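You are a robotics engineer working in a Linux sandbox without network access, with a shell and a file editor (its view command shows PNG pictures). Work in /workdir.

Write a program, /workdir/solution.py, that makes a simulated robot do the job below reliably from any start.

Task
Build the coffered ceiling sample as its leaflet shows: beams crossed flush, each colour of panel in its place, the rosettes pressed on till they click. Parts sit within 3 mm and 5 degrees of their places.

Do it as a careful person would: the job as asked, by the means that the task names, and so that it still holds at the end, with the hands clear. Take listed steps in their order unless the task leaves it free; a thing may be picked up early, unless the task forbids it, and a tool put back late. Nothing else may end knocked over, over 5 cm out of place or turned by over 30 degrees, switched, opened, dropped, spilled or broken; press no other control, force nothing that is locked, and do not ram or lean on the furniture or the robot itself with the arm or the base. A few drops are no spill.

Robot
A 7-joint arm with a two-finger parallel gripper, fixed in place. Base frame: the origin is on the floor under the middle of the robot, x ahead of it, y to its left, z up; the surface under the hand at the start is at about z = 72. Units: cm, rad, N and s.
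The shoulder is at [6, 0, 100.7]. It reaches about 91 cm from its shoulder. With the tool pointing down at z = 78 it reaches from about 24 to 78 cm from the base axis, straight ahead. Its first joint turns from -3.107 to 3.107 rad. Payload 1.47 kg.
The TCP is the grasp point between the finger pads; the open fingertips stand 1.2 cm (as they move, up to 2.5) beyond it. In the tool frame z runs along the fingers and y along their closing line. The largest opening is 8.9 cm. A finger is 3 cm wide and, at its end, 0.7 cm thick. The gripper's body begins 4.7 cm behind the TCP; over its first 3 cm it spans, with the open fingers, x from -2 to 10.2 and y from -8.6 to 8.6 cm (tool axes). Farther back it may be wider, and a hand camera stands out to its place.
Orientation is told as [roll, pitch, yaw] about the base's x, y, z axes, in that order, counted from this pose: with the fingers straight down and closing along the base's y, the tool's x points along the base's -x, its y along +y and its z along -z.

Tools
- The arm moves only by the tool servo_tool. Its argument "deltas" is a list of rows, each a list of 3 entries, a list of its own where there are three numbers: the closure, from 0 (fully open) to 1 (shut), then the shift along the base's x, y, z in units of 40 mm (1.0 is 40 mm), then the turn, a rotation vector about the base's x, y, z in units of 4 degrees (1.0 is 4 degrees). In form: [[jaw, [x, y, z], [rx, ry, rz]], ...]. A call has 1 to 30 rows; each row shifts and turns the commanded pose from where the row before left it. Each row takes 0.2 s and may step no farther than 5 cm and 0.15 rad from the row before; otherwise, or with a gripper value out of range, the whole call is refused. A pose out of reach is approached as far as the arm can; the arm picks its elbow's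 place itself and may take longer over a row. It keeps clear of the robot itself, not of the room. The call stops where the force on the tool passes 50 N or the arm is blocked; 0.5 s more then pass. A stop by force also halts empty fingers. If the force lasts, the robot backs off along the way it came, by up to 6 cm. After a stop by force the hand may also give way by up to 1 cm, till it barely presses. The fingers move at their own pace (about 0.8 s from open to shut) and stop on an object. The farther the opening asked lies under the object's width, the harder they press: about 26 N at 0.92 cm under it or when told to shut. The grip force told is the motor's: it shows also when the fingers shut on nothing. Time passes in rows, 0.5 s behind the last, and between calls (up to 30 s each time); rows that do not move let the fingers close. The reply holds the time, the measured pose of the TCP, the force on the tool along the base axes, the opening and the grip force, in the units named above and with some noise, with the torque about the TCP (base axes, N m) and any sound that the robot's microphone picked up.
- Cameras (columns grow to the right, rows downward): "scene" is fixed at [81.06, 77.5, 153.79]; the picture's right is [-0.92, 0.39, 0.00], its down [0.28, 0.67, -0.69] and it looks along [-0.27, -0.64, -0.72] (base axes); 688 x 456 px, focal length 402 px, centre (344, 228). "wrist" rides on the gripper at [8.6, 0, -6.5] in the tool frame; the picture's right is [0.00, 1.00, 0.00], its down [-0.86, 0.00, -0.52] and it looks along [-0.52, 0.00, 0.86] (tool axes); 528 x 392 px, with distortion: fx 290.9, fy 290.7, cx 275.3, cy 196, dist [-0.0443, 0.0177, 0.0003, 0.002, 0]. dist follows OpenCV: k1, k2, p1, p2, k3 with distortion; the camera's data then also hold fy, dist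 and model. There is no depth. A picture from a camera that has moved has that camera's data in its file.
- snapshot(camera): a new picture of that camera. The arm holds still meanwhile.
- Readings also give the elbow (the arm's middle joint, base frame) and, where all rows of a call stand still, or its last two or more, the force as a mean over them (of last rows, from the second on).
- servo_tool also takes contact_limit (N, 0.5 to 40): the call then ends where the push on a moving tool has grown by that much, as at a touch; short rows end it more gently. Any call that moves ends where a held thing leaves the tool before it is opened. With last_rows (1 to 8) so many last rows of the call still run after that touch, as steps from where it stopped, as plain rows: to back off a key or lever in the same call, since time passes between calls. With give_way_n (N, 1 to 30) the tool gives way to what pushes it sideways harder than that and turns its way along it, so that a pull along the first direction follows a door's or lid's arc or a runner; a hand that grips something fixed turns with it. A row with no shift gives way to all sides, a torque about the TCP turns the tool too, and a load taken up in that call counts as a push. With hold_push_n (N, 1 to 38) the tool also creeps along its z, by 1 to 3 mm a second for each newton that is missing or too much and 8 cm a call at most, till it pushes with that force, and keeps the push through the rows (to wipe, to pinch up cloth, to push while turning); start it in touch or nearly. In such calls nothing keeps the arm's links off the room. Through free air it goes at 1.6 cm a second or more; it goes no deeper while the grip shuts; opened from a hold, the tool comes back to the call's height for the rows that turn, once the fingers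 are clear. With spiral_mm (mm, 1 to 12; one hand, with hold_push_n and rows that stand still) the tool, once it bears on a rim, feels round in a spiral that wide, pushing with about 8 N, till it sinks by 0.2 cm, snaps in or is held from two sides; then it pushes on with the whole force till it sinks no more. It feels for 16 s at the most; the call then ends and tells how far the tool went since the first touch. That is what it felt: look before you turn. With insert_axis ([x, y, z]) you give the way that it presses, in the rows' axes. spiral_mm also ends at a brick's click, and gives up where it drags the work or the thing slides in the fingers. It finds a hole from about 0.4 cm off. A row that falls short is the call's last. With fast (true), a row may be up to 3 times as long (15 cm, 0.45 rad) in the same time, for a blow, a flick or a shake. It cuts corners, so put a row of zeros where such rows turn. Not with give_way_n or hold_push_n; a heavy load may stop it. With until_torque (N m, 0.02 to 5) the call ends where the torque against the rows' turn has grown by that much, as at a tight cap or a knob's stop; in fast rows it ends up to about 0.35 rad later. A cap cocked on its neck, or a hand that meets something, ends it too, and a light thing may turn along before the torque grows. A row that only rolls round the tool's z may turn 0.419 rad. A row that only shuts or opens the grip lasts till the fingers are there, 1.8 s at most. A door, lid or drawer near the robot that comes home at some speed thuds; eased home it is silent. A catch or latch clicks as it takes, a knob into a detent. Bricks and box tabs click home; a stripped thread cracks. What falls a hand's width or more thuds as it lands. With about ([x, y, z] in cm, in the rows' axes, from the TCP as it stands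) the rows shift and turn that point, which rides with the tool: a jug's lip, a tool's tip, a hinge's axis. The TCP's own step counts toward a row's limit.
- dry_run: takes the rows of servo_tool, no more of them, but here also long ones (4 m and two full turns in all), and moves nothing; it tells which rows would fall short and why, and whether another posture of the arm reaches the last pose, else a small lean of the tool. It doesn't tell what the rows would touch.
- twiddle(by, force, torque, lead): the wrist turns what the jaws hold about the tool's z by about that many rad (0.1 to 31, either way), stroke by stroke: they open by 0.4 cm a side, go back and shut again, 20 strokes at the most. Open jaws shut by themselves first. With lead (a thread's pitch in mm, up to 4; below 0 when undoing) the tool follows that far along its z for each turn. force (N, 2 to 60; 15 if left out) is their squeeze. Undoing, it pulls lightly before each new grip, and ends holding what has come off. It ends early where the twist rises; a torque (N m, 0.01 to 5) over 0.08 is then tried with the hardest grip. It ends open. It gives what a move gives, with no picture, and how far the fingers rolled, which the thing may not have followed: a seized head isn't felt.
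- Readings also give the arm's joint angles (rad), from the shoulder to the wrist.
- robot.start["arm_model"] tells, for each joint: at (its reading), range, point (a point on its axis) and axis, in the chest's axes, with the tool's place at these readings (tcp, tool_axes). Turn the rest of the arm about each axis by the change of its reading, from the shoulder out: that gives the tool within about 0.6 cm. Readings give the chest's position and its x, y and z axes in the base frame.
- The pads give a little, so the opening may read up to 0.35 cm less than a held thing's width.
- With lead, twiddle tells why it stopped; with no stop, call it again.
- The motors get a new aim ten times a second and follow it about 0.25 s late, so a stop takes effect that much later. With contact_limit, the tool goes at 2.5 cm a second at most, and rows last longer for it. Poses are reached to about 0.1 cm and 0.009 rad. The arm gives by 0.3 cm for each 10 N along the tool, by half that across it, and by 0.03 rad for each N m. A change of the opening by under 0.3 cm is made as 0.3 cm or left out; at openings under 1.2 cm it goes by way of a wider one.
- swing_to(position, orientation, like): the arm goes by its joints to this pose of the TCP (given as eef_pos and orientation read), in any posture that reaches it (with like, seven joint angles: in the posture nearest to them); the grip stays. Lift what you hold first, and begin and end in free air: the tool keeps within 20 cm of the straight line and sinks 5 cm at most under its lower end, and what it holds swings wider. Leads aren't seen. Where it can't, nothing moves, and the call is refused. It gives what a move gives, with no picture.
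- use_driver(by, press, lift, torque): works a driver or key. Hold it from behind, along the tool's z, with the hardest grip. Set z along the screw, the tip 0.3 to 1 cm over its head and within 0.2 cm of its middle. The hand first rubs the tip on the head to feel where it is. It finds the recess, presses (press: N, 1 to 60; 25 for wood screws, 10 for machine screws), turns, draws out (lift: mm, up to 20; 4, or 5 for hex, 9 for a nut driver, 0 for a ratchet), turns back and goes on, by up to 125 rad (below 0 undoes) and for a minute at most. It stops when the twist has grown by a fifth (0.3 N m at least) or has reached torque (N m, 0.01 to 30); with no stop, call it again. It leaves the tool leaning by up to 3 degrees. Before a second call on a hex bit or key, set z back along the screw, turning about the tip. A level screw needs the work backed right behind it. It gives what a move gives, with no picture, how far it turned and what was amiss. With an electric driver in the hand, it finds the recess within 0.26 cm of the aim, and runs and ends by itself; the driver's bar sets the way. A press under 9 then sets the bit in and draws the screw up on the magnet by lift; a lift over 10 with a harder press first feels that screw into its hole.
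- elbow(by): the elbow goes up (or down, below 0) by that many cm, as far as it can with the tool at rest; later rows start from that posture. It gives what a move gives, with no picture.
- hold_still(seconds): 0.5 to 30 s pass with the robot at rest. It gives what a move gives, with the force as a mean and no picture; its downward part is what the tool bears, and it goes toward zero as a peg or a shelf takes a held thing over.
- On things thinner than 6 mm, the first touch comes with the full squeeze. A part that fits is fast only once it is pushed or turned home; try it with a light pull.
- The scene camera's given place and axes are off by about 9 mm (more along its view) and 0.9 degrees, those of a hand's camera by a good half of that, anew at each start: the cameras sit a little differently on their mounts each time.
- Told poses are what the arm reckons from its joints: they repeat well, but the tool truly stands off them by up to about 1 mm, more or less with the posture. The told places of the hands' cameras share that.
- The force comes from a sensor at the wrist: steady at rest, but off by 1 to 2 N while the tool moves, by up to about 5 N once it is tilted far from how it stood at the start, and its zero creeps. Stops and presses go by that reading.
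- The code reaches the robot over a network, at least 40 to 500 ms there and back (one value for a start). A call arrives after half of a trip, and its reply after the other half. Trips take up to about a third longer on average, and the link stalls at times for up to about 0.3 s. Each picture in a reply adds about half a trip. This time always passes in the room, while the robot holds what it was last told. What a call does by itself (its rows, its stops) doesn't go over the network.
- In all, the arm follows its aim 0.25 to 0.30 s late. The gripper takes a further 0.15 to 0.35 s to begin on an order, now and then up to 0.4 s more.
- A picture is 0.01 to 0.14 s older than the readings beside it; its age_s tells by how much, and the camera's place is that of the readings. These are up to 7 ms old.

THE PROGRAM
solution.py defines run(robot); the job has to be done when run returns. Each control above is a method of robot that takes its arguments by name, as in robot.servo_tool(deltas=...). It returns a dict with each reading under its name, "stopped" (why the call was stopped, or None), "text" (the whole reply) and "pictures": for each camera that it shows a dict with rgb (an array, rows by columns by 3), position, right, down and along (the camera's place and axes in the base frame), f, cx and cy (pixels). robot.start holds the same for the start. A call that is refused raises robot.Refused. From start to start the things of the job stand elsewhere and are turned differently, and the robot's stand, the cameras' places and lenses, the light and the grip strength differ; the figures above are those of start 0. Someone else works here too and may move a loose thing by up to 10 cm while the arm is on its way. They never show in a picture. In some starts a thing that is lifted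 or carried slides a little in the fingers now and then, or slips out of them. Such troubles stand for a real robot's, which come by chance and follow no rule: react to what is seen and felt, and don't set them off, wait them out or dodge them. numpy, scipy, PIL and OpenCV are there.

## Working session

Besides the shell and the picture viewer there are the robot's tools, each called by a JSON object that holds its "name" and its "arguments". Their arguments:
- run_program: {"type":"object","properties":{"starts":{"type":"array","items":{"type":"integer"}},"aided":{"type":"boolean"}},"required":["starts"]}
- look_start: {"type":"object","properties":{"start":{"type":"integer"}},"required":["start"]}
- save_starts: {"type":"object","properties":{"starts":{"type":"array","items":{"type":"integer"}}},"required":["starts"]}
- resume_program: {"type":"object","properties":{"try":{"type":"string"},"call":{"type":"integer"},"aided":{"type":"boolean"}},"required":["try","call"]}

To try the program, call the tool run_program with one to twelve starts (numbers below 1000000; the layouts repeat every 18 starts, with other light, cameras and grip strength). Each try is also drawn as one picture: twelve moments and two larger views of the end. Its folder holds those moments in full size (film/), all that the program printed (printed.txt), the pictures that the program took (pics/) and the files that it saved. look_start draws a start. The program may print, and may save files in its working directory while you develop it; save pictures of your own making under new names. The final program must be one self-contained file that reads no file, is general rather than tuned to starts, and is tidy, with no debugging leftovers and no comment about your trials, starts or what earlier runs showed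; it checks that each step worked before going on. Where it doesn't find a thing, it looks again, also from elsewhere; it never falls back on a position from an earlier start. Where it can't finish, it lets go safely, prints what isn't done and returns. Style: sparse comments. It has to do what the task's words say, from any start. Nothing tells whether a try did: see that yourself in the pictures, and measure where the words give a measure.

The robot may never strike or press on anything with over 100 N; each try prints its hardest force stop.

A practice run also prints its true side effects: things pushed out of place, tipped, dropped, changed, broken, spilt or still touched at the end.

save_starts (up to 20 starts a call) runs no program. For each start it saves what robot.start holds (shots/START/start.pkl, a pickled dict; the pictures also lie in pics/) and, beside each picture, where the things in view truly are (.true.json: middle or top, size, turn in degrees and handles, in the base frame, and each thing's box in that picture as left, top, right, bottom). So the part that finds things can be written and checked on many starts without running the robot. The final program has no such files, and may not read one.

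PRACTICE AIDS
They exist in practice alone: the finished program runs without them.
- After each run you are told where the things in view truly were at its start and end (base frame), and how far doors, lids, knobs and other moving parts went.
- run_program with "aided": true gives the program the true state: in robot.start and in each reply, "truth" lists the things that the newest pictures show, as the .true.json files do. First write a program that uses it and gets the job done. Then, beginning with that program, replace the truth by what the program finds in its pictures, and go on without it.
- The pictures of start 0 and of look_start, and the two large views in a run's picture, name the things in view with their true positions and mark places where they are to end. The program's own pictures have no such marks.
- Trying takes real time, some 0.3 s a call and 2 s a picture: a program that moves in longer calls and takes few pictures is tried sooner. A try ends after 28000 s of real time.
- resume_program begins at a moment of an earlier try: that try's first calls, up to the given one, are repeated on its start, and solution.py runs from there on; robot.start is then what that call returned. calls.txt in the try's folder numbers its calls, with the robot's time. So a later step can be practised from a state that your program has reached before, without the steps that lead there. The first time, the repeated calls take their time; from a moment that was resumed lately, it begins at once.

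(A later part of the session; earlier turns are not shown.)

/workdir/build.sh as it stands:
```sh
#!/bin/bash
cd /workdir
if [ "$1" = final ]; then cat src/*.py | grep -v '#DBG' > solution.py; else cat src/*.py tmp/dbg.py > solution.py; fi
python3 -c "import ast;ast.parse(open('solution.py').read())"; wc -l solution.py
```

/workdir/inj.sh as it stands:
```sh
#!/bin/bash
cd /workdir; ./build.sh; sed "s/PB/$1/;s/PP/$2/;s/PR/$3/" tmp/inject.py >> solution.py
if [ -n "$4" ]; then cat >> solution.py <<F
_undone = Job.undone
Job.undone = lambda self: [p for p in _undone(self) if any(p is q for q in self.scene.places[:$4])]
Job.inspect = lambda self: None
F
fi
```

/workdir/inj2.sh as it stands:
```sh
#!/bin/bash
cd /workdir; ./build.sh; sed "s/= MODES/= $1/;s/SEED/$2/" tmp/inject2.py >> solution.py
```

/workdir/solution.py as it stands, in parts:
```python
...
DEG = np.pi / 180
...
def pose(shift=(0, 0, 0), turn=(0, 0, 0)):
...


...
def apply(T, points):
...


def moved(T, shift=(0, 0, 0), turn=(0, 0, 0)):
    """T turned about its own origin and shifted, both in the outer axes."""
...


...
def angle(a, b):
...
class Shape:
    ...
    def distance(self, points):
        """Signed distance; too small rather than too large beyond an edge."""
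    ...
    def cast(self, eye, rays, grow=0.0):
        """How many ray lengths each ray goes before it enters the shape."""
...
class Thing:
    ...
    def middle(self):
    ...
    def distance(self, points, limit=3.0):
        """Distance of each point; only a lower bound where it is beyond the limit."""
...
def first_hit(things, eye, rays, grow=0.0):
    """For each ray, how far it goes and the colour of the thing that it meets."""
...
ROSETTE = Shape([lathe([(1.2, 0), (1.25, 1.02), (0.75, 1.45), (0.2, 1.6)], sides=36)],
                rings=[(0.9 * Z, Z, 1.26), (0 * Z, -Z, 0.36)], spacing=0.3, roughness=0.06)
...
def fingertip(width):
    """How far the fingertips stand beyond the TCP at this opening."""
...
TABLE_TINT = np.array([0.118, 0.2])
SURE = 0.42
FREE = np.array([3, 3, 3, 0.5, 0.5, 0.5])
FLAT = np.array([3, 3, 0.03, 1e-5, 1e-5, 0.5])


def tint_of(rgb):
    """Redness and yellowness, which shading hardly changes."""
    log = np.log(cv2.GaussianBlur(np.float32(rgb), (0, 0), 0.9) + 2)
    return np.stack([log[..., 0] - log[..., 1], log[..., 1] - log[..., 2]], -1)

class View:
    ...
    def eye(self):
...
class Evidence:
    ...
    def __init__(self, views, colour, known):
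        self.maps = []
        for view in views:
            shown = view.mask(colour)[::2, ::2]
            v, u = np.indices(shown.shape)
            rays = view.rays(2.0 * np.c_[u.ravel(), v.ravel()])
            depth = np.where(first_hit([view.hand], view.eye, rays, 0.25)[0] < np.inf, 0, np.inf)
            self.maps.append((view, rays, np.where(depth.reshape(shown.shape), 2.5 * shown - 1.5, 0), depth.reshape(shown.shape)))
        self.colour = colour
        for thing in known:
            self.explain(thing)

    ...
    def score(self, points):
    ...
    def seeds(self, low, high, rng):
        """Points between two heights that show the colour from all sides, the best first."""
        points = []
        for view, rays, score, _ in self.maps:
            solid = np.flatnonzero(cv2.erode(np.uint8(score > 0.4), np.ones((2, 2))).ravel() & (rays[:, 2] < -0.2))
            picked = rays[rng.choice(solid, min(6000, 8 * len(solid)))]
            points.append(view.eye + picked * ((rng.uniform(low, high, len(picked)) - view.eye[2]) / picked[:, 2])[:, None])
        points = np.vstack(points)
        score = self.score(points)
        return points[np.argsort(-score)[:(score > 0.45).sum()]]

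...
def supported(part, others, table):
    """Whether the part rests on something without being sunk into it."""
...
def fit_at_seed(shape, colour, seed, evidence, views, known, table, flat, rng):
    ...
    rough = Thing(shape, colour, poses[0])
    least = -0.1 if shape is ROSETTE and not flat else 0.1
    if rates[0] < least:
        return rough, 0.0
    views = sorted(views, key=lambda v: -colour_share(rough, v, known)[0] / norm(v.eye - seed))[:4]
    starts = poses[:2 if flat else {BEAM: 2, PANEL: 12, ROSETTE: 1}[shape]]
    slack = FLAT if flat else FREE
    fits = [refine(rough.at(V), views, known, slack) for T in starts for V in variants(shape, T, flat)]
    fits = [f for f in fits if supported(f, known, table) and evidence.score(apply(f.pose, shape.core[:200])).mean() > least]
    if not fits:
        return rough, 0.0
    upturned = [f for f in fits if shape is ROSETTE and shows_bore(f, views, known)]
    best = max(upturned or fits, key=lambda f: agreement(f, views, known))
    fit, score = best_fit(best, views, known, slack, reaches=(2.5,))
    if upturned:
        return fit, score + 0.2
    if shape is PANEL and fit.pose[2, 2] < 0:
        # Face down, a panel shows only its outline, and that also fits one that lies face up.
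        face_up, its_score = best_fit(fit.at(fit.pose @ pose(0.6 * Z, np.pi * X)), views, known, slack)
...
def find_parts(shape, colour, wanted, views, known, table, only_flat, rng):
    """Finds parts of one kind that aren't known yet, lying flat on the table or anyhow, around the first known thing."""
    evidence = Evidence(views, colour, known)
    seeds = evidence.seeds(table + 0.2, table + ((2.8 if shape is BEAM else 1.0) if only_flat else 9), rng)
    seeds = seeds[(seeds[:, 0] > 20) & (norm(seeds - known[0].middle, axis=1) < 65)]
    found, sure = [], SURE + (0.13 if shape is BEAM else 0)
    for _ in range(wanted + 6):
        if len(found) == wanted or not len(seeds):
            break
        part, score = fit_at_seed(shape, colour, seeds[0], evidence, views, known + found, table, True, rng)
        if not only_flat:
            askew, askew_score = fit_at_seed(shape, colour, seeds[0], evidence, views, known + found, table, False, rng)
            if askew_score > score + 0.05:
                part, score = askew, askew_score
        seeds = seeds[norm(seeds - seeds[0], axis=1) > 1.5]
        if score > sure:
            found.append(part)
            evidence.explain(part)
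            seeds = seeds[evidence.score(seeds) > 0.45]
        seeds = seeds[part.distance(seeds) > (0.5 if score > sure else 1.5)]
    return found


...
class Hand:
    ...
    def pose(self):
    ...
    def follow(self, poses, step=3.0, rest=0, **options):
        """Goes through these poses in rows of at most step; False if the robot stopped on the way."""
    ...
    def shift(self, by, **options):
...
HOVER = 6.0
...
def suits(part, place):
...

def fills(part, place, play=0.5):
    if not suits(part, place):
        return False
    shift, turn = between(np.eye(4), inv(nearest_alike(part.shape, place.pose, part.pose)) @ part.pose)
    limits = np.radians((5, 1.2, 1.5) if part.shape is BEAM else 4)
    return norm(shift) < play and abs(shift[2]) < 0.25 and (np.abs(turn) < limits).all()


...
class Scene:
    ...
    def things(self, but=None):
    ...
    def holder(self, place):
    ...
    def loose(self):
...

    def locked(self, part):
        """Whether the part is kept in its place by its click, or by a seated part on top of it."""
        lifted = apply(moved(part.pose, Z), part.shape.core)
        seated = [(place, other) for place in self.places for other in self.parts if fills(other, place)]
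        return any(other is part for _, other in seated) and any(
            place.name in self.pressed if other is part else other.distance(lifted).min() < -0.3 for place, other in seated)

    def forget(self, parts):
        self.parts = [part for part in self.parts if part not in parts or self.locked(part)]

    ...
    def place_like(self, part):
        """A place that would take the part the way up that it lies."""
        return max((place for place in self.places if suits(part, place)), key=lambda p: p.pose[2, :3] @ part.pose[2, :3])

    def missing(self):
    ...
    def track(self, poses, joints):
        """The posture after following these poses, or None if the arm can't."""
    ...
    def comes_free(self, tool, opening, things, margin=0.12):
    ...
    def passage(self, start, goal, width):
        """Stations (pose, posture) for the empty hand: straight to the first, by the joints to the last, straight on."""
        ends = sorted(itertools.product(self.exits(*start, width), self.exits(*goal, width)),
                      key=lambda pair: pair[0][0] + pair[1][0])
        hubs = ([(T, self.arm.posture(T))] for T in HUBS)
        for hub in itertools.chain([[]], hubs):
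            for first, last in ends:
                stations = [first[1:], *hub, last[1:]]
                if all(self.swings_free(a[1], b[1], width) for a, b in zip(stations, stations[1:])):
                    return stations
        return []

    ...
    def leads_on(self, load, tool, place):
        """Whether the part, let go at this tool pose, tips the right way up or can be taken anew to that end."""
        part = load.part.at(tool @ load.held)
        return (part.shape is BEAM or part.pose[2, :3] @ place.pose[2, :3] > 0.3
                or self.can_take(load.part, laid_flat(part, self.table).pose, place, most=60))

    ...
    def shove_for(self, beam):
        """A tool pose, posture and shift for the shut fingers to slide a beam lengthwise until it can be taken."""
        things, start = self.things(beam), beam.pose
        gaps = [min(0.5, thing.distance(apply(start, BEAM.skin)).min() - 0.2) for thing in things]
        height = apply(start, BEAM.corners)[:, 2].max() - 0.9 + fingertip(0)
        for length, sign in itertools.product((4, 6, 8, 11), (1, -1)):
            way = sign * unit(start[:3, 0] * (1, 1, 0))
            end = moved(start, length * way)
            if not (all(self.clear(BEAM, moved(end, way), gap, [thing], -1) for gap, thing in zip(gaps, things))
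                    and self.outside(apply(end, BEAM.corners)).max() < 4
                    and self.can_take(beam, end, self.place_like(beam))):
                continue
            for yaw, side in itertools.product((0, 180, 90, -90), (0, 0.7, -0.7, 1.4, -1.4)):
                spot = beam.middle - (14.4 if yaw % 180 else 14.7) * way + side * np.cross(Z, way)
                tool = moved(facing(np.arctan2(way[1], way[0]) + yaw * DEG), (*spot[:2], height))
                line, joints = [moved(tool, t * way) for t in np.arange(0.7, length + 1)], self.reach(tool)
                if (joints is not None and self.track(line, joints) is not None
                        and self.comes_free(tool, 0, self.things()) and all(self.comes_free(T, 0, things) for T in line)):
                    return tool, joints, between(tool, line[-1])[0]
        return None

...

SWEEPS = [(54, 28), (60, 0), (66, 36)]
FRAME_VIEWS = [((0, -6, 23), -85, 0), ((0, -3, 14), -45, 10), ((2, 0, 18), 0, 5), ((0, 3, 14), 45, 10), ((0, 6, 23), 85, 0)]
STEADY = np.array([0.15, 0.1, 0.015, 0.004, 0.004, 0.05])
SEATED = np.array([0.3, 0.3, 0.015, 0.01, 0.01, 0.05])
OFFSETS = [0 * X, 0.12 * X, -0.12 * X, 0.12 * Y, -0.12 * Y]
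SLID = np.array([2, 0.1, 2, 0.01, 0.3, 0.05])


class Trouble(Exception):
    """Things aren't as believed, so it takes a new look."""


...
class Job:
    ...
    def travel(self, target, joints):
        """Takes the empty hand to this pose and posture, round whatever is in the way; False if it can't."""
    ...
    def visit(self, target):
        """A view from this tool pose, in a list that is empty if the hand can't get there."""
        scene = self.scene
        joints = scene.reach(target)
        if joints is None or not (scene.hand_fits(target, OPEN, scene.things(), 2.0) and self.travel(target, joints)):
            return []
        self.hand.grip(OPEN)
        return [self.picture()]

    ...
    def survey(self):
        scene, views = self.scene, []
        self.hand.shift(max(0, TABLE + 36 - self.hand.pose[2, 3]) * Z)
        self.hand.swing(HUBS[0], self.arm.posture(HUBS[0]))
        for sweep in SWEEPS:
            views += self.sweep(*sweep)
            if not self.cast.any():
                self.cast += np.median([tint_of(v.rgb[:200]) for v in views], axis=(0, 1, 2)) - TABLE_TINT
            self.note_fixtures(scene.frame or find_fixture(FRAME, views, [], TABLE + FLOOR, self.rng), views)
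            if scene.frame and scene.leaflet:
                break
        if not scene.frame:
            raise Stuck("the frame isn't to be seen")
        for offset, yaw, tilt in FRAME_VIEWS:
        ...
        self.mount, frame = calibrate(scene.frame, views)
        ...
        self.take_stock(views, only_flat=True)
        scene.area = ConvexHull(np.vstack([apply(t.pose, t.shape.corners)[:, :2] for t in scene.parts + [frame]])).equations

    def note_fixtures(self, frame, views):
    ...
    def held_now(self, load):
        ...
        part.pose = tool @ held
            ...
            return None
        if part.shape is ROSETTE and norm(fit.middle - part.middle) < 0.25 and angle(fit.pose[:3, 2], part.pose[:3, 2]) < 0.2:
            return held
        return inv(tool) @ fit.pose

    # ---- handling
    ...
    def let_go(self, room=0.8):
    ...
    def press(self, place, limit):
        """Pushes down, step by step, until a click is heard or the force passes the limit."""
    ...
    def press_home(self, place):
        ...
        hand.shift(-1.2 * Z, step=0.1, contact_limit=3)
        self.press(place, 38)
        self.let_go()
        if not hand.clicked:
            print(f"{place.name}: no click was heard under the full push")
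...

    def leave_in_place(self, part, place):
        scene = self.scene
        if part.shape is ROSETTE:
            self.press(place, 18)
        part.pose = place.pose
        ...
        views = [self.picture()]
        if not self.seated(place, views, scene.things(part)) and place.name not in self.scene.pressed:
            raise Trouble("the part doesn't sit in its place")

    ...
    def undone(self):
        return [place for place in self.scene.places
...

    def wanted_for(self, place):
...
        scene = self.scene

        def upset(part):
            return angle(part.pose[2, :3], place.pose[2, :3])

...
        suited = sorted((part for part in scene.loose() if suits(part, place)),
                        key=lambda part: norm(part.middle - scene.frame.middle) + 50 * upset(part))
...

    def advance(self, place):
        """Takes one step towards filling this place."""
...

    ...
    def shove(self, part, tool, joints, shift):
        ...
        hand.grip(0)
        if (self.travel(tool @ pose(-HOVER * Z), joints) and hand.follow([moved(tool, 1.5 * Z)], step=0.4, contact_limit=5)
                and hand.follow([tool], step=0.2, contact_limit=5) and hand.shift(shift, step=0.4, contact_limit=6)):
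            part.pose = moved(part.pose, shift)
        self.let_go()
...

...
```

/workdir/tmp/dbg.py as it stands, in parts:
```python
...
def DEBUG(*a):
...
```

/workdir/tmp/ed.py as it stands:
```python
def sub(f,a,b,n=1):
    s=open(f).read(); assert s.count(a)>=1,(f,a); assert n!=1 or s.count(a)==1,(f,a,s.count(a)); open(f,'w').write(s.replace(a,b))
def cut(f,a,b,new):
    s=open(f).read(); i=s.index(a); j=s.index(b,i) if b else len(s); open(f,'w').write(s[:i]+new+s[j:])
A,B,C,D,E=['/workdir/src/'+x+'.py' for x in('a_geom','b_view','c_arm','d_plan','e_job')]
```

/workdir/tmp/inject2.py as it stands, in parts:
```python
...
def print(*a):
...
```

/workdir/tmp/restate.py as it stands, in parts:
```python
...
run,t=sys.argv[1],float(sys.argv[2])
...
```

```bash
cd /workdir/tmp && grep -l "no click" ../runs/*/log.txt; cat > e39.py <<'EOF'
from ed import *
sub(B,'''            depth = np.where(first_hit([view.hand], view.eye, rays, 0.25)[0] < np.inf, 0, np.inf)
            self.maps.append((view, rays, np.where(depth.reshape(shown.shape), 2.5 * shown - 1.5, 0), depth.reshape(shown.shape)))
''','''            hidden = first_hit([view.hand], view.eye, rays, 0.25)[0].reshape(shown.shape) < np.inf
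            self.maps.append((view, rays, np.where(hidden, 0, 2.5 * shown - 1.5), np.where(hidden, 0, np.inf)))
''')
sub(B,'''            points.append(view.eye + picked * ((rng.uniform(low, high, len(picked)) - view.eye[2]) / picked[:, 2])[:, None])
''','''            heights = rng.uniform(low, high, (len(picked), 1))
            points.append(view.eye + picked * (heights - view.eye[2]) / picked[:, 2:])
''')
sub(B,'''    fits = [f for f in fits if supported(f, known, table) and evidence.score(apply(f.pose, shape.core[:200])).mean() > least]
''','''    fits = [f for f in fits
            if supported(f, known, table) and evidence.score(apply(f.pose, shape.core[:200])).mean() > least]
''')
sub(B,'''"""Finds parts of one kind that aren't known yet, lying flat on the table or anyhow, around the first known thing."""''','''"""Finds more parts of one kind, flat on the table or lying anyhow, around the first of the known things."""''')
cut(D,"    def locked(self, part):","    def forget(",'''    def locked(self, part):
        """Whether the part is kept in its place by its click, or by a seated part on top of it."""
        seated = {other: place for place in self.places for other in self.parts if fills(other, place)}
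        lifted = apply(moved(part.pose, Z), part.shape.core)
        covered = any(other.distance(lifted).min() < -0.3 for other in seated if other is not part)
        return part in seated and (covered or seated[part].name in self.pressed)

''')
sub(D,'''        return max((place for place in self.places if suits(part, place)), key=lambda p: p.pose[2, :3] @ part.pose[2, :3])
''','''        return min((place for place in self.places if suits(part, place)), key=lambda place: upset(part, place))
''')
sub(D,'''def fills(part, place, play=0.5):''','''def upset(part, place):
    """How far the part is from being the right way up for the place."""
    return angle(part.pose[2, :3], place.pose[2, :3])


def fills(part, place, play=0.5):''')
sub(D,"part.pose[2, :3] @ place.pose[2, :3] > 0.3\n","upset(part, place) < 72 * DEG\n")
cut(E,"    def wanted_for(self, place):","    def advance(",'''    def wanted_for(self, place):
        """The parts that lie astray, from the top down, or else those that suit the place."""
        scene = self.scene
        astray = sorted(filter(scene.astray, scene.loose()), key=lambda part: -part.middle[2])
        suited = sorted((part for part in scene.loose() if suits(part, place)),
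                        key=lambda part: norm(part.middle - scene.frame.middle) + 50 * upset(part, place))
        return astray or [part for part in suited if upset(part, place) < 135 * DEG] or suited

''')
sub(D,'"""Stations (pose, posture) for the empty hand: straight to the first, by the joints to the last, straight on."""','"""Stations (pose, posture) for the empty hand: straight to the first, then by the joints to the last."""')
sub(D,'''                if (joints is not None and self.track(line, joints) is not None
                        and self.comes_free(tool, 0, self.things()) and all(self.comes_free(T, 0, things) for T in line)):
''','''                free = self.comes_free(tool, 0, self.things()) and all(self.comes_free(T, 0, things) for T in line)
                if free and joints is not None and self.track(line, joints) is not None:
''')
cut(E,"SWEEPS = [","class Trouble",'''SWEEPS = [(54, 28), (60, 0), (66, 36)]
FRAME_VIEWS = [((0, -6, 23), -85, 0), ((0, -3, 14), -45, 10), ((2, 0, 18), 0, 5),
               ((0, 3, 14), 45, 10), ((0, 6, 23), 85, 0)]
OFFSETS = [0 * X, 0.12 * X, -0.12 * X, 0.12 * Y, -0.12 * Y]


''')
sub(B,'''SURE = 0.42
FREE = np.array([3, 3, 3, 0.5, 0.5, 0.5])
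FLAT = np.array([3, 3, 0.03, 1e-5, 1e-5, 0.5])
''','''SURE = 0.42

# How far a fit may shift along and turn about x, y and z.
FREE = np.array([3, 3, 3, 0.5, 0.5, 0.5])
FLAT = np.array([3, 3, 0.03, 1e-5, 1e-5, 0.5])
SEATED = np.array([0.3, 0.3, 0.015, 0.01, 0.01, 0.05])
STEADY = np.array([0.15, 0.1, 0.015, 0.004, 0.004, 0.05])
SLID = np.array([2, 0.1, 2, 0.01, 0.3, 0.05])
''')
sub(E,'''        scene.area = ConvexHull(np.vstack([apply(t.pose, t.shape.corners)[:, :2] for t in scene.parts + [frame]])).equations
''','''        corners = np.vstack([apply(thing.pose, thing.shape.corners) for thing in scene.parts + [frame]])
        scene.area = ConvexHull(corners[:, :2]).equations
''')
sub(E,'''        if part.shape is ROSETTE and norm(fit.middle - part.middle) < 0.25 and angle(fit.pose[:3, 2], part.pose[:3, 2]) < 0.2:
            return held
        return inv(tool) @ fit.pose
''','''        unmoved = norm(fit.middle - part.middle) < 0.25 and angle(fit.pose[:3, 2], part.pose[:3, 2]) < 0.2
        return held if part.shape is ROSETTE and unmoved else inv(tool) @ fit.pose
''')
sub(E,'''        if (self.travel(tool @ pose(-HOVER * Z), joints) and hand.follow([moved(tool, 1.5 * Z)], step=0.4, contact_limit=5)
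                and hand.follow([tool], step=0.2, contact_limit=5) and hand.shift(shift, step=0.4, contact_limit=6)):
''','''        way = [moved(tool, 1.5 * Z), tool, moved(tool, shift)]
        if self.travel(moved(tool, HOVER * Z), joints) and all(hand.follow([T], 0.3, contact_limit=6) for T in way):
''')
sub(E,'''            if not self.cast.any():
''','''            if views and not self.cast.any():
''')
sub(E,'''        self.press(place, 38)
        self.let_go()
        if not hand.clicked:
            print(f"{place.name}: no click was heard under the full push")
            self.scene.pressed.add(place.name)
''','''        self.press(place, 38)
        proud = hand.pose[2, 3] - fingertip(0) - top[2]
        DEBUG("      ! proud", proud, hand.force, hand.clicked)  #DBG
        self.let_go()
        if not hand.clicked:
            if proud > 0.2:
                raise Trouble("the rosette doesn't go home")
            print(f"{place.name}: it is home by its height, but no click was heard")
            self.scene.pressed.add(place.name)
''')
sub(E,"place.name not in self.scene.pressed:\n            raise","place.name not in scene.pressed:\n            raise")
sub(E,'''        return [place for place in self.scene.places
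                if not self.scene.holder(place) or (place.shape is ROSETTE and place.name not in self.scene.pressed)]
''','''        scene = self.scene
        return [place for place in scene.places
                if not scene.holder(place) or (place.shape is ROSETTE and place.name not in scene.pressed)]
''')
s=open(A).read(); open(A,'w').write(s.rstrip('\n')+'\n')
EOF
python3 e39.py; cd ..; ./inj2.sh "{}" None; cat >> solution.py <<'EOF'
_press = Job.press
_n = []
def _lazy(self, place, limit):
    if limit < 20:
        _n.append(1)
        if len(_n) != 2: return
        _press(self, place, limit); self.scene.pressed.discard(place.name); return
    _press(self, place, limit)
Job.press = _lazy
EOF
python3 tmp/restate.py 031_start4 850 "[(60,38,74),(56,-3,74)]"
```

```text
1658 solution.py
```

{"name": "resume_program", "arguments": {"try": "031_start4", "call": 513, "aided": true}}

```text
start 4: the program ran to its end; ended at 1330 s after 284 calls; force stops 0; side effects: none; picture: runs/034_start4/film.png
truly, at the start (base frame, cm): 
truly, at the end (base frame, cm): 
The ceiling sample is built.
```

```bash
cd /workdir && grep  'press\|heard\|proud\|: \|ceil' runs/$(ls runs | tail -1)/log.txt | sed -E 's/([0-9]\.[0-9][0-9])[0-9]+/\1/g; s/ +/ /g' | cut -c1-110 | head -50
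```

```text
 ! 1062.2 [62.59, 0.4, 79.66] 2.4 ['heard: snap']
 press [62.68 0.41 81.07] [-1.8 0. 3.8]
 press [62.68 0.41 81.06] [-4.9 0.1 8.7]
 press [62.68 0.41 81.06] [-4.1 0.2 11. ]
 press [62.68 0.41 81.06] [-6.8 0.3 16.1]
 press [62.69 0.41 81.06] [-8.4 0.4 19.4]
 press [62.68 0.41 81.06] [-8.8 0.4 23.5]
 press [62.68 0.41 81.06] [-8.6 -0.3 25.9]
 press [62.67 0.41 81.06] [-10.8 0.6 30.9]
 press [62.67 0.41 81.06] [-11. 0.1 33.7]
 press [62.66 0.41 81.05] [-11. 0.2 37.7]
 press [62.65 0.41 81.05] [-10.7 -0.4 40.3]
 ! proud 0.04 [ 2.2 -0.7 17.7] False
rosette (+5, -5): it is home by its height, but no click was heard
 press [53.46 9.63 79.79] [-1.4 0.1 4. ]
 press [53.49 9.65 79.74] [-3.8 -0.3 9.2]
 ! 1144.9 [53.48, 9.66, 79.62] 2.4 ['heard: snap']
 press [53.48 9.66 79.62] [-5.1 0. 10.9]
 press [53.5 9.66 79.51] [-5.3 0. 13.4]
 press [53.51 9.67 81.04] [-2.2 -0.6 4. ]
 press [53.51 9.67 81.03] [-4. 0. 9.3]
 press [53.51 9.67 81.03] [-3.9 -0.8 12.6]
 press [53.52 9.67 81.03] [-7.1 -1.6 18.8]
 press [53.52 9.67 81.03] [-7.7 -0.9 21.9]
 press [53.52 9.67 81.03] [-9. -2.2 26.9]
 press [53.52 9.67 81.03] [-9.4 -1.4 30. ]
 press [53.51 9.67 81.03] [-11. -2.6 35.6]
 press [53.51 9.67 81.03] [-10.5 -2.7 38.3]
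 press [53.5 9.67 81.02] [-12. -2.1 43.2]
 ! proud 0.02 [ 3.4 0. 14.4] False
rosette (-5, +5): it is home by its height, but no click was heard
rosette (+5, +5): the fingers didn't get hold of the part
 ! 1296.3 [63.14, 9.71, 79.66] 2.4 ['heard: snap']
 press [62.7 9.61 81.07] [-1.8 -0.6 3.3]
 press [62.7 9.61 81.06] [-4.9 -0.8 8.7]
 press [62.7 9.62 81.06] [-7. -1.3 11.9]
 press [62.69 9.61 81.06] [-7. -1.7 15.9]
 press [62.7 9.62 81.06] [-9.2 -1.9 19.5]
 press [62.69 9.62 81.06] [-9.1 -1.7 22.8]
 press [62.69 9.61 81.05] [-9.7 -1. 25.7]
 press [62.69 9.61 81.06] [-11.1 -2.2 30. ]
 press [62.68 9.61 81.06] [-9.6 -2.1 31.9]
 press [62.67 9.61 81.05] [-11. -1.4 36.1]
 press [62.67 9.61 81.05] [-11.5 -2.2 39.1]
 ! proud 0.04 [ 0.5 -0.1 18.4] False
rosette (+5, +5): it is home by its height, but no click was heard
The ceiling sample is built.
```

```bash
cd /workdir && ./build.sh final && awk 'length>120' solution.py; grep -n '#' solution.py | cut -c1-140; grep -c 'DEBUG\|SAVE\|EXTRA' solution.py; cp solution.py tmp/final_a.py
```

```text
1611 solution.py
21:# ---------------------------------------------------------------- geometry
178:# ---------------------------------------------------------------- the kit and the hand
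227:# ---------------------------------------------------------------- pictures
232:# How far a fit may shift along and turn about x, y and z.
596:        # Face down, a panel shows only its outline, and that also fits one that lies face up.
626:# ---------------------------------------------------------------- the arm
784:# ---------------------------------------------------------------- the work and how to handle it
1188:# ---------------------------------------------------------------- the job
1212:    # ---- getting about
1237:    # ---- looking
1332:    # ---- handling
1505:    # ---- the steps
0
```

{"name": "run_program", "arguments": {"starts": [108,109,110,111,112,113]}}

```text
start 108: the program ran to its end; ended at 794 s after 472 calls; force stops 0; side effects: none; picture: runs/035_start108/film.png
truly, at the start (base frame, cm): 
truly, at the end (base frame, cm): ceiling beam middle [62.6, 5.1, 75.5], turned -91.0 degrees; ceiling beam middle [53.4, 5.0, 75.5], turned -90.0 degrees; ceiling beam middle [57.9, 0.4, 75.5], turned -179.0 degrees; ceiling beam middle [58.0, 9.6, 75.5], turned -180.0 degrees; coffer panel middle [58.0, 5.0, 75.8], turned 90.0 degrees; coffer panel middle [67.0, -4.3, 75.8], turned 90.0 degrees; coffer panel middle [48.8, 5.0, 75.8], turned 90.0 degrees; coffer panel middle [67.2, 14.3, 75.8], turned 90.0 degrees; coffer panel middle [58.0, 14.1, 75.8], turned 90.0 degrees; coffer panel middle [57.9, -4.2, 75.8], turned 90.0 degrees; coffer panel middle [48.7, 14.2, 75.8], turned 180.0 degrees; coffer panel middle [67.1, 5.1, 75.8], turned 90.0 degrees; coffer panel middle [48.7, -4.2, 75.8], turned -180.0 degrees; rosette middle [62.6, 9.6, 77.8], turned 29.0 degrees; rosette middle [53.4, 0.4, 77.8], turned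 23.0 degrees; rosette middle [62.6, 0.4, 77.8], turned 16.0 degrees
The ceiling sample is built.

start 109: the program ran to its end; ended at 818 s after 484 calls; force stops 0; side effects: none; picture: runs/035_start109/film.png
truly, at the start (base frame, cm): 
truly, at the end (base frame, cm): ceiling beam middle [62.6, 5.0, 75.5], turned -90.0 degrees; ceiling beam middle [53.4, 5.0, 75.5], turned -90.0 degrees; ceiling beam middle [58.0, 0.4, 75.5], turned 180.0 degrees; ceiling beam middle [58.0, 9.6, 75.5], turned -179.0 degrees; coffer panel middle [58.0, 5.0, 75.8], turned 90.0 degrees; coffer panel middle [67.2, -4.1, 75.8], turned 90.0 degrees; coffer panel middle [58.0, -4.1, 75.8], turned 90.0 degrees; coffer panel middle [67.2, 14.3, 75.8], turned 90.0 degrees; coffer panel middle [67.1, 5.0, 75.8], turned 90.0 degrees; coffer panel middle [48.8, 5.0, 75.8], turned 90.0 degrees; coffer panel middle [48.7, 14.3, 75.8], turned 90.0 degrees; coffer panel middle [58.0, 14.2, 75.8], turned 180.0 degrees; coffer panel middle [48.9, -4.1, 75.8], turned 90.0 degrees; rosette middle [53.4, 0.4, 77.8], turned 54.0 degrees; rosette middle [62.6, 0.4, 77.8], turned 85.0 degrees; rosette middle [62.6, 9.6, 77.8], turned 78.0 degrees
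The ceiling sample is built.

start 110: the program ran to its end; ended at 2442 s after 1323 calls; force stops 0; side effects: none; picture: runs/035_start110/film.png
truly, at the start (base frame, cm): ceiling beam middle [60.0, 25.0, 73.5], turned 173.0 degrees; ceiling beam middle [59.5, 30.8, 73.5], turned -178.0 degrees; ceiling beam middle [57.5, 36.8, 73.5], turned 177.0 degrees; ceiling beam middle [63.6, 43.0, 73.5], turned -179.0 degrees; coffer panel middle [71.4, -16.7, 73.8], turned 83.0 degrees; coffer panel middle [70.9, -26.8, 73.8], turned 95.0 degrees; coffer panel middle [72.5, -38.3, 73.8], turned 100.0 degrees; coffer panel middle [61.8, -16.8, 73.8], turned 90.0 degrees; coffer panel middle [57.8, -26.4, 73.8], turned 80.0 degrees; coffer panel middle [57.4, -38.9, 73.8], turned 96.0 degrees; coffer panel middle [37.4, -13.1, 73.8], turned 90.0 degrees; coffer panel middle [35.8, -25.6, 73.8], turned 115.0 degrees; coffer panel middle [47.1, -36.0, 73.8], turned 83.0 degrees; rosette middle [71.7, 48.7, 72.8], turned 126.0 degrees; rosette middle [73.5, 38.7, 72.8], turned 101.0 degrees; rosette middle [45.0, 44.4, 72.8], turned 66.0 degrees
truly, at the end (base frame, cm): ceiling beam middle [62.4, 5.1, 75.5], turned -89.0 degrees; ceiling beam middle [53.2, 5.0, 75.5], turned -89.0 degrees; ceiling beam middle [57.8, 0.5, 75.5], turned -180.0 degrees; ceiling beam middle [57.7, 9.7, 75.5], turned -179.0 degrees; coffer panel middle [57.8, 5.1, 75.8], turned 90.0 degrees; coffer panel middle [67.1, -4.0, 75.8], turned 91.0 degrees; coffer panel middle [57.9, -4.1, 75.8], turned 91.0 degrees; coffer panel middle [66.9, 14.3, 75.8], turned 91.0 degrees; coffer panel middle [57.8, 14.2, 75.8], turned 91.0 degrees; coffer panel middle [48.6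, 5.0, 75.8], turned 91.0 degrees; coffer panel middle [48.4, 14.3, 75.8], turned 91.0 degrees; coffer panel middle [67.0, 5.1, 75.8], turned -180.0 degrees; coffer panel middle [48.8, -4.1, 75.8], turned 91.0 degrees; rosette middle [62.3, 9.8, 77.8], turned 104.0 degrees; rosette middle [53.2, 0.5, 77.8], turned 77.0 degrees; rosette middle [62.4, 0.6, 77.8], turned 22.0 degrees
lower beam (+5, +0): the part can't be set down as planned
upper beam (+0, +5): the part doesn't sit in its place
gold panel (+0, +0): the part doesn't sit in its place
blue panel (+0, +9): the part doesn't sit in its place
blue panel (-9, +0): the part slipped out of the fingers
white panel (+9, +9): the part doesn't sit in its place
white panel (+9, +9): the part doesn't sit in its place
white panel (+9, +9): the part doesn't sit in its place
white panel (+9, +9): the fingers didn't get hold of the part
white panel (+9, +9): the fingers didn't get hold of the part
blue panel (+0, +9): the parts don't lie as they did
blue panel (+0, +9): the fingers didn't get hold of the part
blue panel (+0, +9): the parts don't lie as they did
blue panel (+0, +9): the parts don't lie as they did
blue panel (+0, +9): the fingers didn't get hold of the part
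blue panel (+0, +9): the part doesn't sit in its place
blue panel (+0, +9): the part slipped out of the fingers
white panel (+9, +9): the fingers didn't get hold of the part
white panel (+9, +9): the fingers didn't get hold of the part
white panel (+9, +9): the parts don't lie as they did
white panel (+9, +9): the parts don't lie as they did
white panel (+9, +9): the parts don't lie as they did
white panel (+9, +9): the fingers didn't get hold of the part
white panel (+9, +9): the fingers didn't get hold of the part
Giving up, as the white panel (+9, +9) keeps failing. Not done: white panel (+9, +9), white panel (-9, +9)

start 111: the program ran to its end; ended at 806 s after 480 calls; force stops 0; side effects: none; picture: runs/035_start111/film.png
truly, at the start (base frame, cm): ceiling beam middle [58.3, 24.2, 73.5], turned 176.0 degrees; ceiling beam middle [61.9, 31.3, 73.5], turned -178.0 degrees; ceiling beam middle [60.4, 36.5, 73.5], turned -177.0 degrees; ceiling beam middle [65.4, 41.9, 73.5], turned 179.0 degrees; coffer panel middle [74.3, -15.9, 73.8], turned 86.0 degrees; coffer panel middle [67.8, -26.1, 73.8], turned 78.0 degrees; coffer panel middle [66.9, -38.4, 73.8], turned 86.0 degrees; coffer panel middle [61.9, -16.3, 73.8], turned 85.0 degrees; coffer panel middle [57.9, -25.3, 73.8], turned 91.0 degrees; coffer panel middle [58.0, -38.7, 73.8], turned 90.0 degrees; coffer panel middle [44.6, -17.0, 73.8], turned 91.0 degrees; coffer panel middle [45.1, -26.6, 73.8], turned 91.0 degrees; coffer panel middle [39.3, -38.3, 73.8], turned 111.0 degrees; rosette middle [74.7, 47.7, 72.8], turned 84.0 degrees; rosette middle [68.4, 47.2, 72.8], turned 96.0 degrees; rosette middle [55.2, 51.0, 72.8], turned 83.0 degrees
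truly, at the end (base frame, cm): 
blue panel (-9, +0): the part slipped out of the fingers
The ceiling sample is built.

start 112: the program ran to its end; ended at 811 s after 492 calls; force stops 0; side effects: none; picture: runs/035_start112/film.png
truly, at the start (base frame, cm): 
truly, at the end (base frame, cm): ceiling beam middle [62.6, 5.0, 75.5], turned -90.0 degrees; ceiling beam middle [53.4, 5.0, 75.5], turned -90.0 degrees; ceiling beam middle [58.0, 0.4, 75.5], turned -180.0 degrees; ceiling beam middle [58.0, 9.6, 75.5], turned -180.0 degrees; coffer panel middle [58.0, 5.0, 75.8], turned 90.0 degrees; coffer panel middle [67.1, -4.2, 75.8], turned 90.0 degrees; coffer panel middle [58.0, -4.2, 75.8], turned 90.0 degrees; coffer panel middle [67.2, 14.3, 75.8], turned 90.0 degrees; coffer panel middle [58.0, 14.3, 75.8], turned 90.0 degrees; coffer panel middle [48.8, 5.0, 75.8], turned 90.0 degrees; coffer panel middle [48.7, 14.1, 75.8], turned -180.0 degrees; coffer panel middle [67.1, 5.1, 75.8], turned 90.0 degrees; coffer panel middle [48.8, -4.1, 75.8], turned 90.0 degrees; rosette middle [53.4, 9.6, 77.8], turned 32.0 degrees; rosette middle [53.4, 0.4, 77.8], turned -18.0 degrees; rosette middle [62.6, 0.4, 77.8], turned 72.0 degrees
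rosette (-5, -5): the part slipped out of the fingers
The ceiling sample is built.

start 113: the program ran to its end; ended at 824 s after 485 calls; force stops 0; side effects: none; picture: runs/035_start113/film.png
truly, at the start (base frame, cm): ceiling beam middle [61.2, 24.6, 73.5], turned -179.0 degrees; ceiling beam middle [59.9, 29.7, 73.5], turned -179.0 degrees; ceiling beam middle [66.6, 35.3, 73.5], turned 173.0 degrees; ceiling beam middle [56.3, 41.8, 73.5], turned -178.0 degrees; coffer panel middle [73.4, -16.8, 73.8], turned 77.0 degrees; coffer panel middle [70.9, -27.5, 73.8], turned 98.0 degrees; coffer panel middle [73.3, -40.4, 73.8], turned 122.0 degrees; coffer panel middle [60.8, -16.6, 73.8], turned 80.0 degrees; coffer panel middle [59.7, -26.3, 73.8], turned 97.0 degrees; coffer panel middle [57.4, -37.4, 73.8], turned 77.0 degrees; coffer panel middle [43.4, -17.1, 73.8], turned 76.0 degrees; coffer panel middle [44.2, -27.0, 73.8], turned 93.0 degrees; coffer panel middle [39.3, -36.8, 73.8], turned 113.0 degrees; rosette middle [72.5, 50.9, 72.8], turned 98.0 degrees; rosette middle [53.3, 51.7, 72.8], turned 69.0 degrees; rosette middle [50.4, 34.4, 72.8], turned 53.0 degrees
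truly, at the end (base frame, cm): 
lower beam (+5, +0): the parts don't lie as they did
The ceiling sample is built.
```

View /workdir/runs/035_start110/film.png

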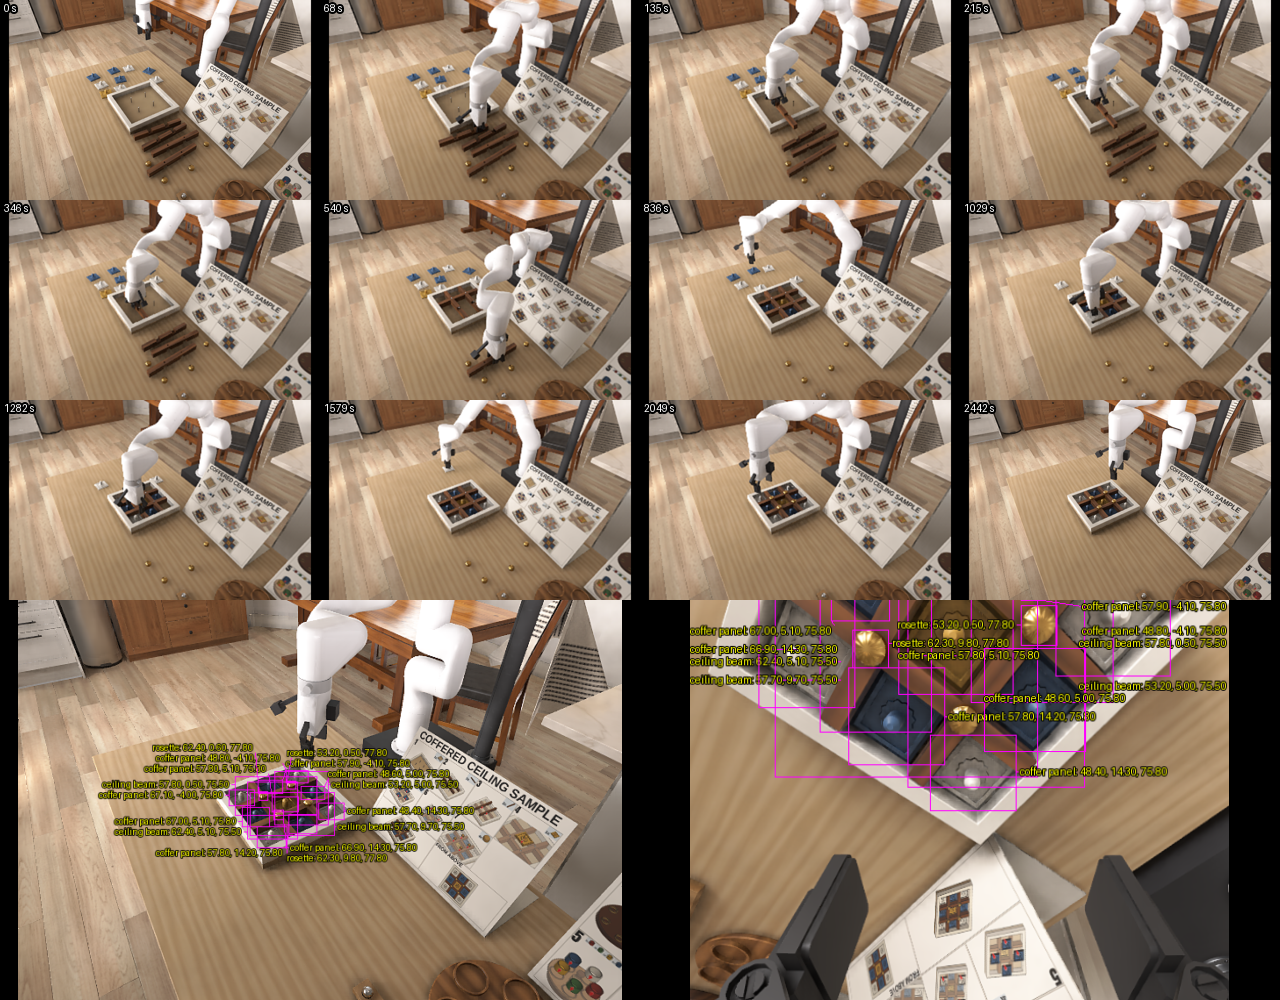

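```bash
cd /workdir && ls runs/035_start110 runs/035_start110/pics | head -20; ls runs/035_start110/pics | wc -l; sed -n '30,100p' runs/035_start110/calls.txt | awk '{printf "%s:%s:%s ",$1,$2,substr($4,1,2)}'
```

```text
runs/035_start110:
calls.txt
film
film.png
pics
printed.txt
solution.py

runs/035_start110/pics:
000_scene.json
000_scene.png
000_wrist.json
000_wrist.png
006_wrist.json
006_wrist.png
009_wrist.json
009_wrist.png
013_wrist.json
013_wrist.png
017_wrist.json
480
30:40.2:sw 31:41.3:se 32:41.4:sn 33:62.0:sw 34:63.8:se 35:64.0:sn 36:65.5:se 37:68.0:se 38:69.7:se 39:71.3:se 40:73.1:se 41:77.6:se 42:77.7:sn 43:79.5:se 44:80.9:se 45:81.0:sn 46:83.3:se 47:84.4:se 48:85.2:se 49:86.1:se 50:86.9:se 51:87.8:se 52:88.7:se 53:89.6:se 54:92.7:se 55:94.3:se 56:98.6:se 57:100.6:se 58:104.8:se 59:106.5:se 60:110.8:se 61:112.1:se 62:116.4:se 63:117.7:se 64:119.0:se 65:120.1:se 66:120.2:sn 67:122.2:se 68:123.7:se 69:123.8:sn 70:126.4:se 71:127.5:se 72:128.4:se 73:129.2:se 74:130.1:se 75:130.9:se 76:131.8:se 77:134.9:se 78:136.4:se 79:140.7:se 80:142.3:se 81:146.5:se 82:148.0:se 83:152.2:se 84:153.7:se 85:158.0:se 86:159.3:se 87:160.6:se 88:161.7:se 89:161.8:sn 90:163.7:se 91:165.2:se 92:165.3:sn 93:167.8:se 94:168.8:se 95:169.7:se 96:170.6:se 97:172.5:se 98:180.7:se 99:181.9:se 100:186.2:se 
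```

```bash
cd /workdir && ./inj.sh 0 0 0 2
```

```text
1658 solution.py
```

{"name": "run_program", "arguments": {"starts": [110], "aided": true}}

```text
start 110: the program ran to its end; ended at 146 s after 79 calls; force stops 0; side effects: none; picture: runs/036_start110/film.png
truly, at the start (base frame, cm): ceiling beam middle [60.0, 25.0, 73.5], turned 173.0 degrees; ceiling beam middle [59.5, 30.8, 73.5], turned -178.0 degrees; ceiling beam middle [57.5, 36.8, 73.5], turned 177.0 degrees; ceiling beam middle [63.6, 43.0, 73.5], turned -179.0 degrees; coffer panel middle [71.4, -16.7, 73.8], turned 83.0 degrees; coffer panel middle [70.9, -26.8, 73.8], turned 95.0 degrees; coffer panel middle [72.5, -38.3, 73.8], turned 100.0 degrees; coffer panel middle [61.8, -16.8, 73.8], turned 90.0 degrees; coffer panel middle [57.8, -26.4, 73.8], turned 80.0 degrees; coffer panel middle [57.4, -38.9, 73.8], turned 96.0 degrees; coffer panel middle [37.4, -13.1, 73.8], turned 90.0 degrees; coffer panel middle [35.8, -25.6, 73.8], turned 115.0 degrees; coffer panel middle [47.1, -36.0, 73.8], turned 83.0 degrees; rosette middle [71.7, 48.7, 72.8], turned 126.0 degrees; rosette middle [73.5, 38.7, 72.8], turned 101.0 degrees; rosette middle [45.0, 44.4, 72.8], turned 66.0 degrees
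truly, at the end (base frame, cm): ceiling beam middle [62.6, 5.0, 75.5], turned -90.0 degrees; ceiling beam middle [53.4, 5.0, 75.5], turned -90.0 degrees; ceiling beam middle [57.5, 36.8, 73.5], turned 177.0 degrees; ceiling beam middle [63.6, 43.0, 73.5], turned -179.0 degrees; coffer panel middle [71.4, -16.7, 73.8], turned 83.0 degrees; coffer panel middle [70.9, -26.8, 73.8], turned 95.0 degrees; coffer panel middle [72.5, -38.3, 73.8], turned 100.0 degrees; coffer panel middle [61.8, -16.8, 73.8], turned 90.0 degrees; coffer panel middle [57.8, -26.4, 73.8], turned 80.0 degrees; coffer panel middle [57.4, -38.9, 73.8], turned 96.0 degrees; coffer panel middle [37.4, -13.1, 73.8], turned 90.0 degrees; coffer panel middle [35.8, -25.6, 73.8], turned 115.0 degrees; coffer panel middle [47.1, -36.0, 73.8], turned 83.0 degrees; rosette middle [71.7, 48.7, 72.8], turned 126.0 degrees; rosette middle [73.5, 38.7, 72.8], turned 101.0 degrees; rosette middle [45.0, 44.4, 72.8], turned 66.0 degrees
The ceiling sample is built.
```

```bash
cd /workdir && sed -E 's/ +/ /g' runs/036_start110/log.txt | cut -c1-170 | head -48
```

```text
frame [57.985 5.066 74.003] [-0. 0. 0.001] mount [-0.08 0.283 -0.492] [ 0.005 -0.005 -0.004] [0.057 0.046] [40.517 41.251 72.125]
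lower beam (+5, +0) from [59.949 25.063 73.515] [-0. 0. 1.] up None 44.3
 seen 0.91 [-0.002 -0.035 0.018] [ 0. 0. -0.001] tilt 0
 grip 1.99 [-0.033 0.007 0.051] [0.3 0.1 0.3]
 held [0.886 0.889] [0.014 0.091 0.022] [0.001 0.002 0.001] | [-0.005 0.09 0.045] [ 0.002 -0. 0.001] 
 down felt [0.118 0.048 0.018] [-0.2 -0.2 1.2] True
 down 0 [0.138 0.058 0.018] [ 0.3 -0.3 0.2] True
 seated lower beam (+5, +0) 0.93 [ 0.13 0.032 -0.004] [-0.002 0.001 0.001]
lower beam (-5, +0) from [59.447 30.85 73.455] [ 0. -0. 1.] up None 106.2
 seen 0.91 [0.022 0. 0.076] [ 0. 0. -0.001] tilt 0
 grip 1.99 [-0.06 -0.023 -0.026] [-1.6 -1.2 5.3]
 held [0.914 0.921] [0.038 0.077 0.039] [ 0.001 0.003 -0.001] | [0.008 0.074 0.076] [ 0.004 -0. -0.001] 
 down 0 [ 0.073 -0.006 0.038] [-0.1 0. -0.3] True
 seated lower beam (-5, +0) 0.94 [ 0.062 -0.041 0.001] [-0.002 0.004 -0.005]
The ceiling sample is built.
```

```bash
cd /workdir/runs/035_start110/pics && python3 -c "
import cv2,numpy as np
cv2.imwrite('/workdir/tmp/ph.png',cv2.resize(np.hstack([cv2.imread(f) for f in ('035_wrist.png','042_wrist.png','../../036_start110/pics/042_wrist.png')]),None,fx=.8,fy=.8,interpolation=cv2.INTER_AREA))"
```

```text
[ WARN:0@0.024] global loadsave.cpp:275 findDecoder imread_('035_wrist.png'): can't open/read file: check file path/integrity
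Traceback (most recent call last):
  File "<string>", line 3, in <module>
    cv2.imwrite('/workdir/tmp/ph.png',cv2.resize(np.hstack([cv2.imread(f) for f in ('035_wrist.png','042_wrist.png','../../036_start110/pics/042_wrist.png')]),None,fx=.8,fy=.8,interpolation=cv2.INTER_AREA))
                                                 ~~~~~~~~~^^^^^^^^^^^^^^^^^^^^^^^^^^^^^^^^^^^^^^^^^^^^^^^^^^^^^^^^^^^^^^^^^^^^^^^^^^^^^^^^^^^^^^^^^^^^^^^^^^^^
ValueError: all the input arrays must have same number of dimensions, but the array at index 0 has 1 dimension(s) and the array at index 1 has 3 dimension(s)
```

View /workdir/tmp/ph.png

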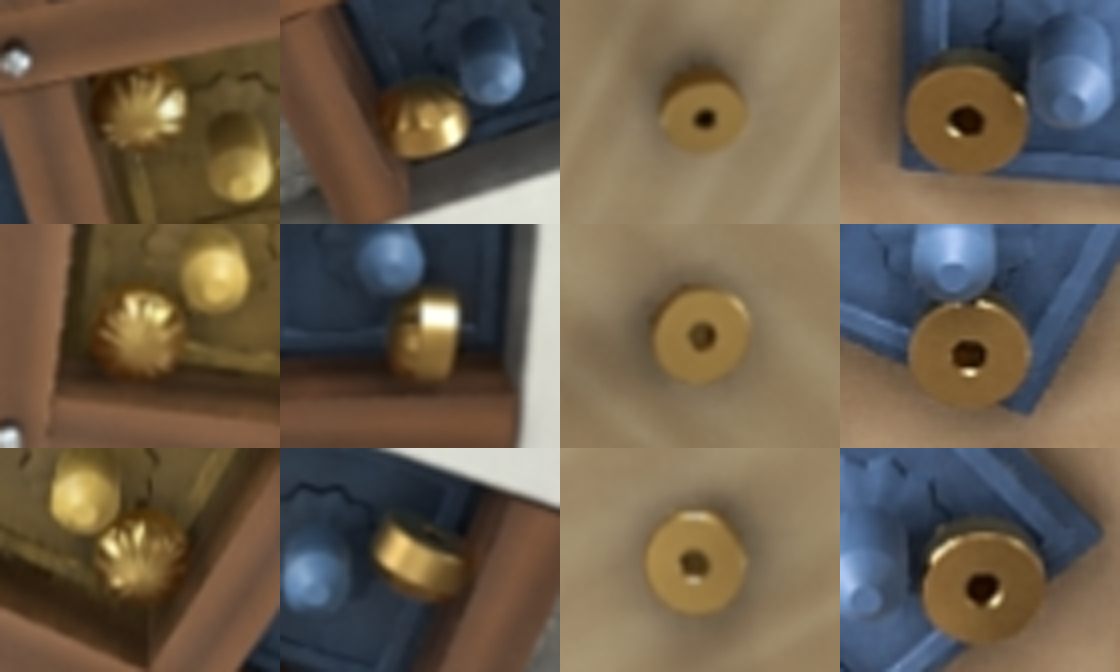

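```bash
cd /workdir/runs/035_start110/pics && ls *wrist.png | sed -n '10,17p' | tr '\n' ' '; python3 -c "
import cv2,numpy as np,glob
a=sorted(glob.glob('*wrist.png'),key=lambda f:int(f.split('_')[0])); b=sorted(glob.glob('../../036_start110/pics/*wrist.png'))
cv2.imwrite('/workdir/tmp/ph2.png',cv2.resize(np.hstack([cv2.imread(f) for f in (a[11],a[12],b[12])]),None,fx=.8,fy=.8,interpolation=cv2.INTER_AREA))"
```

```text
034_wrist.png 038_wrist.png 042_wrist.png 051_wrist.png 055_wrist.png 082_wrist.png 085_wrist.png 1002_wrist.png 
```

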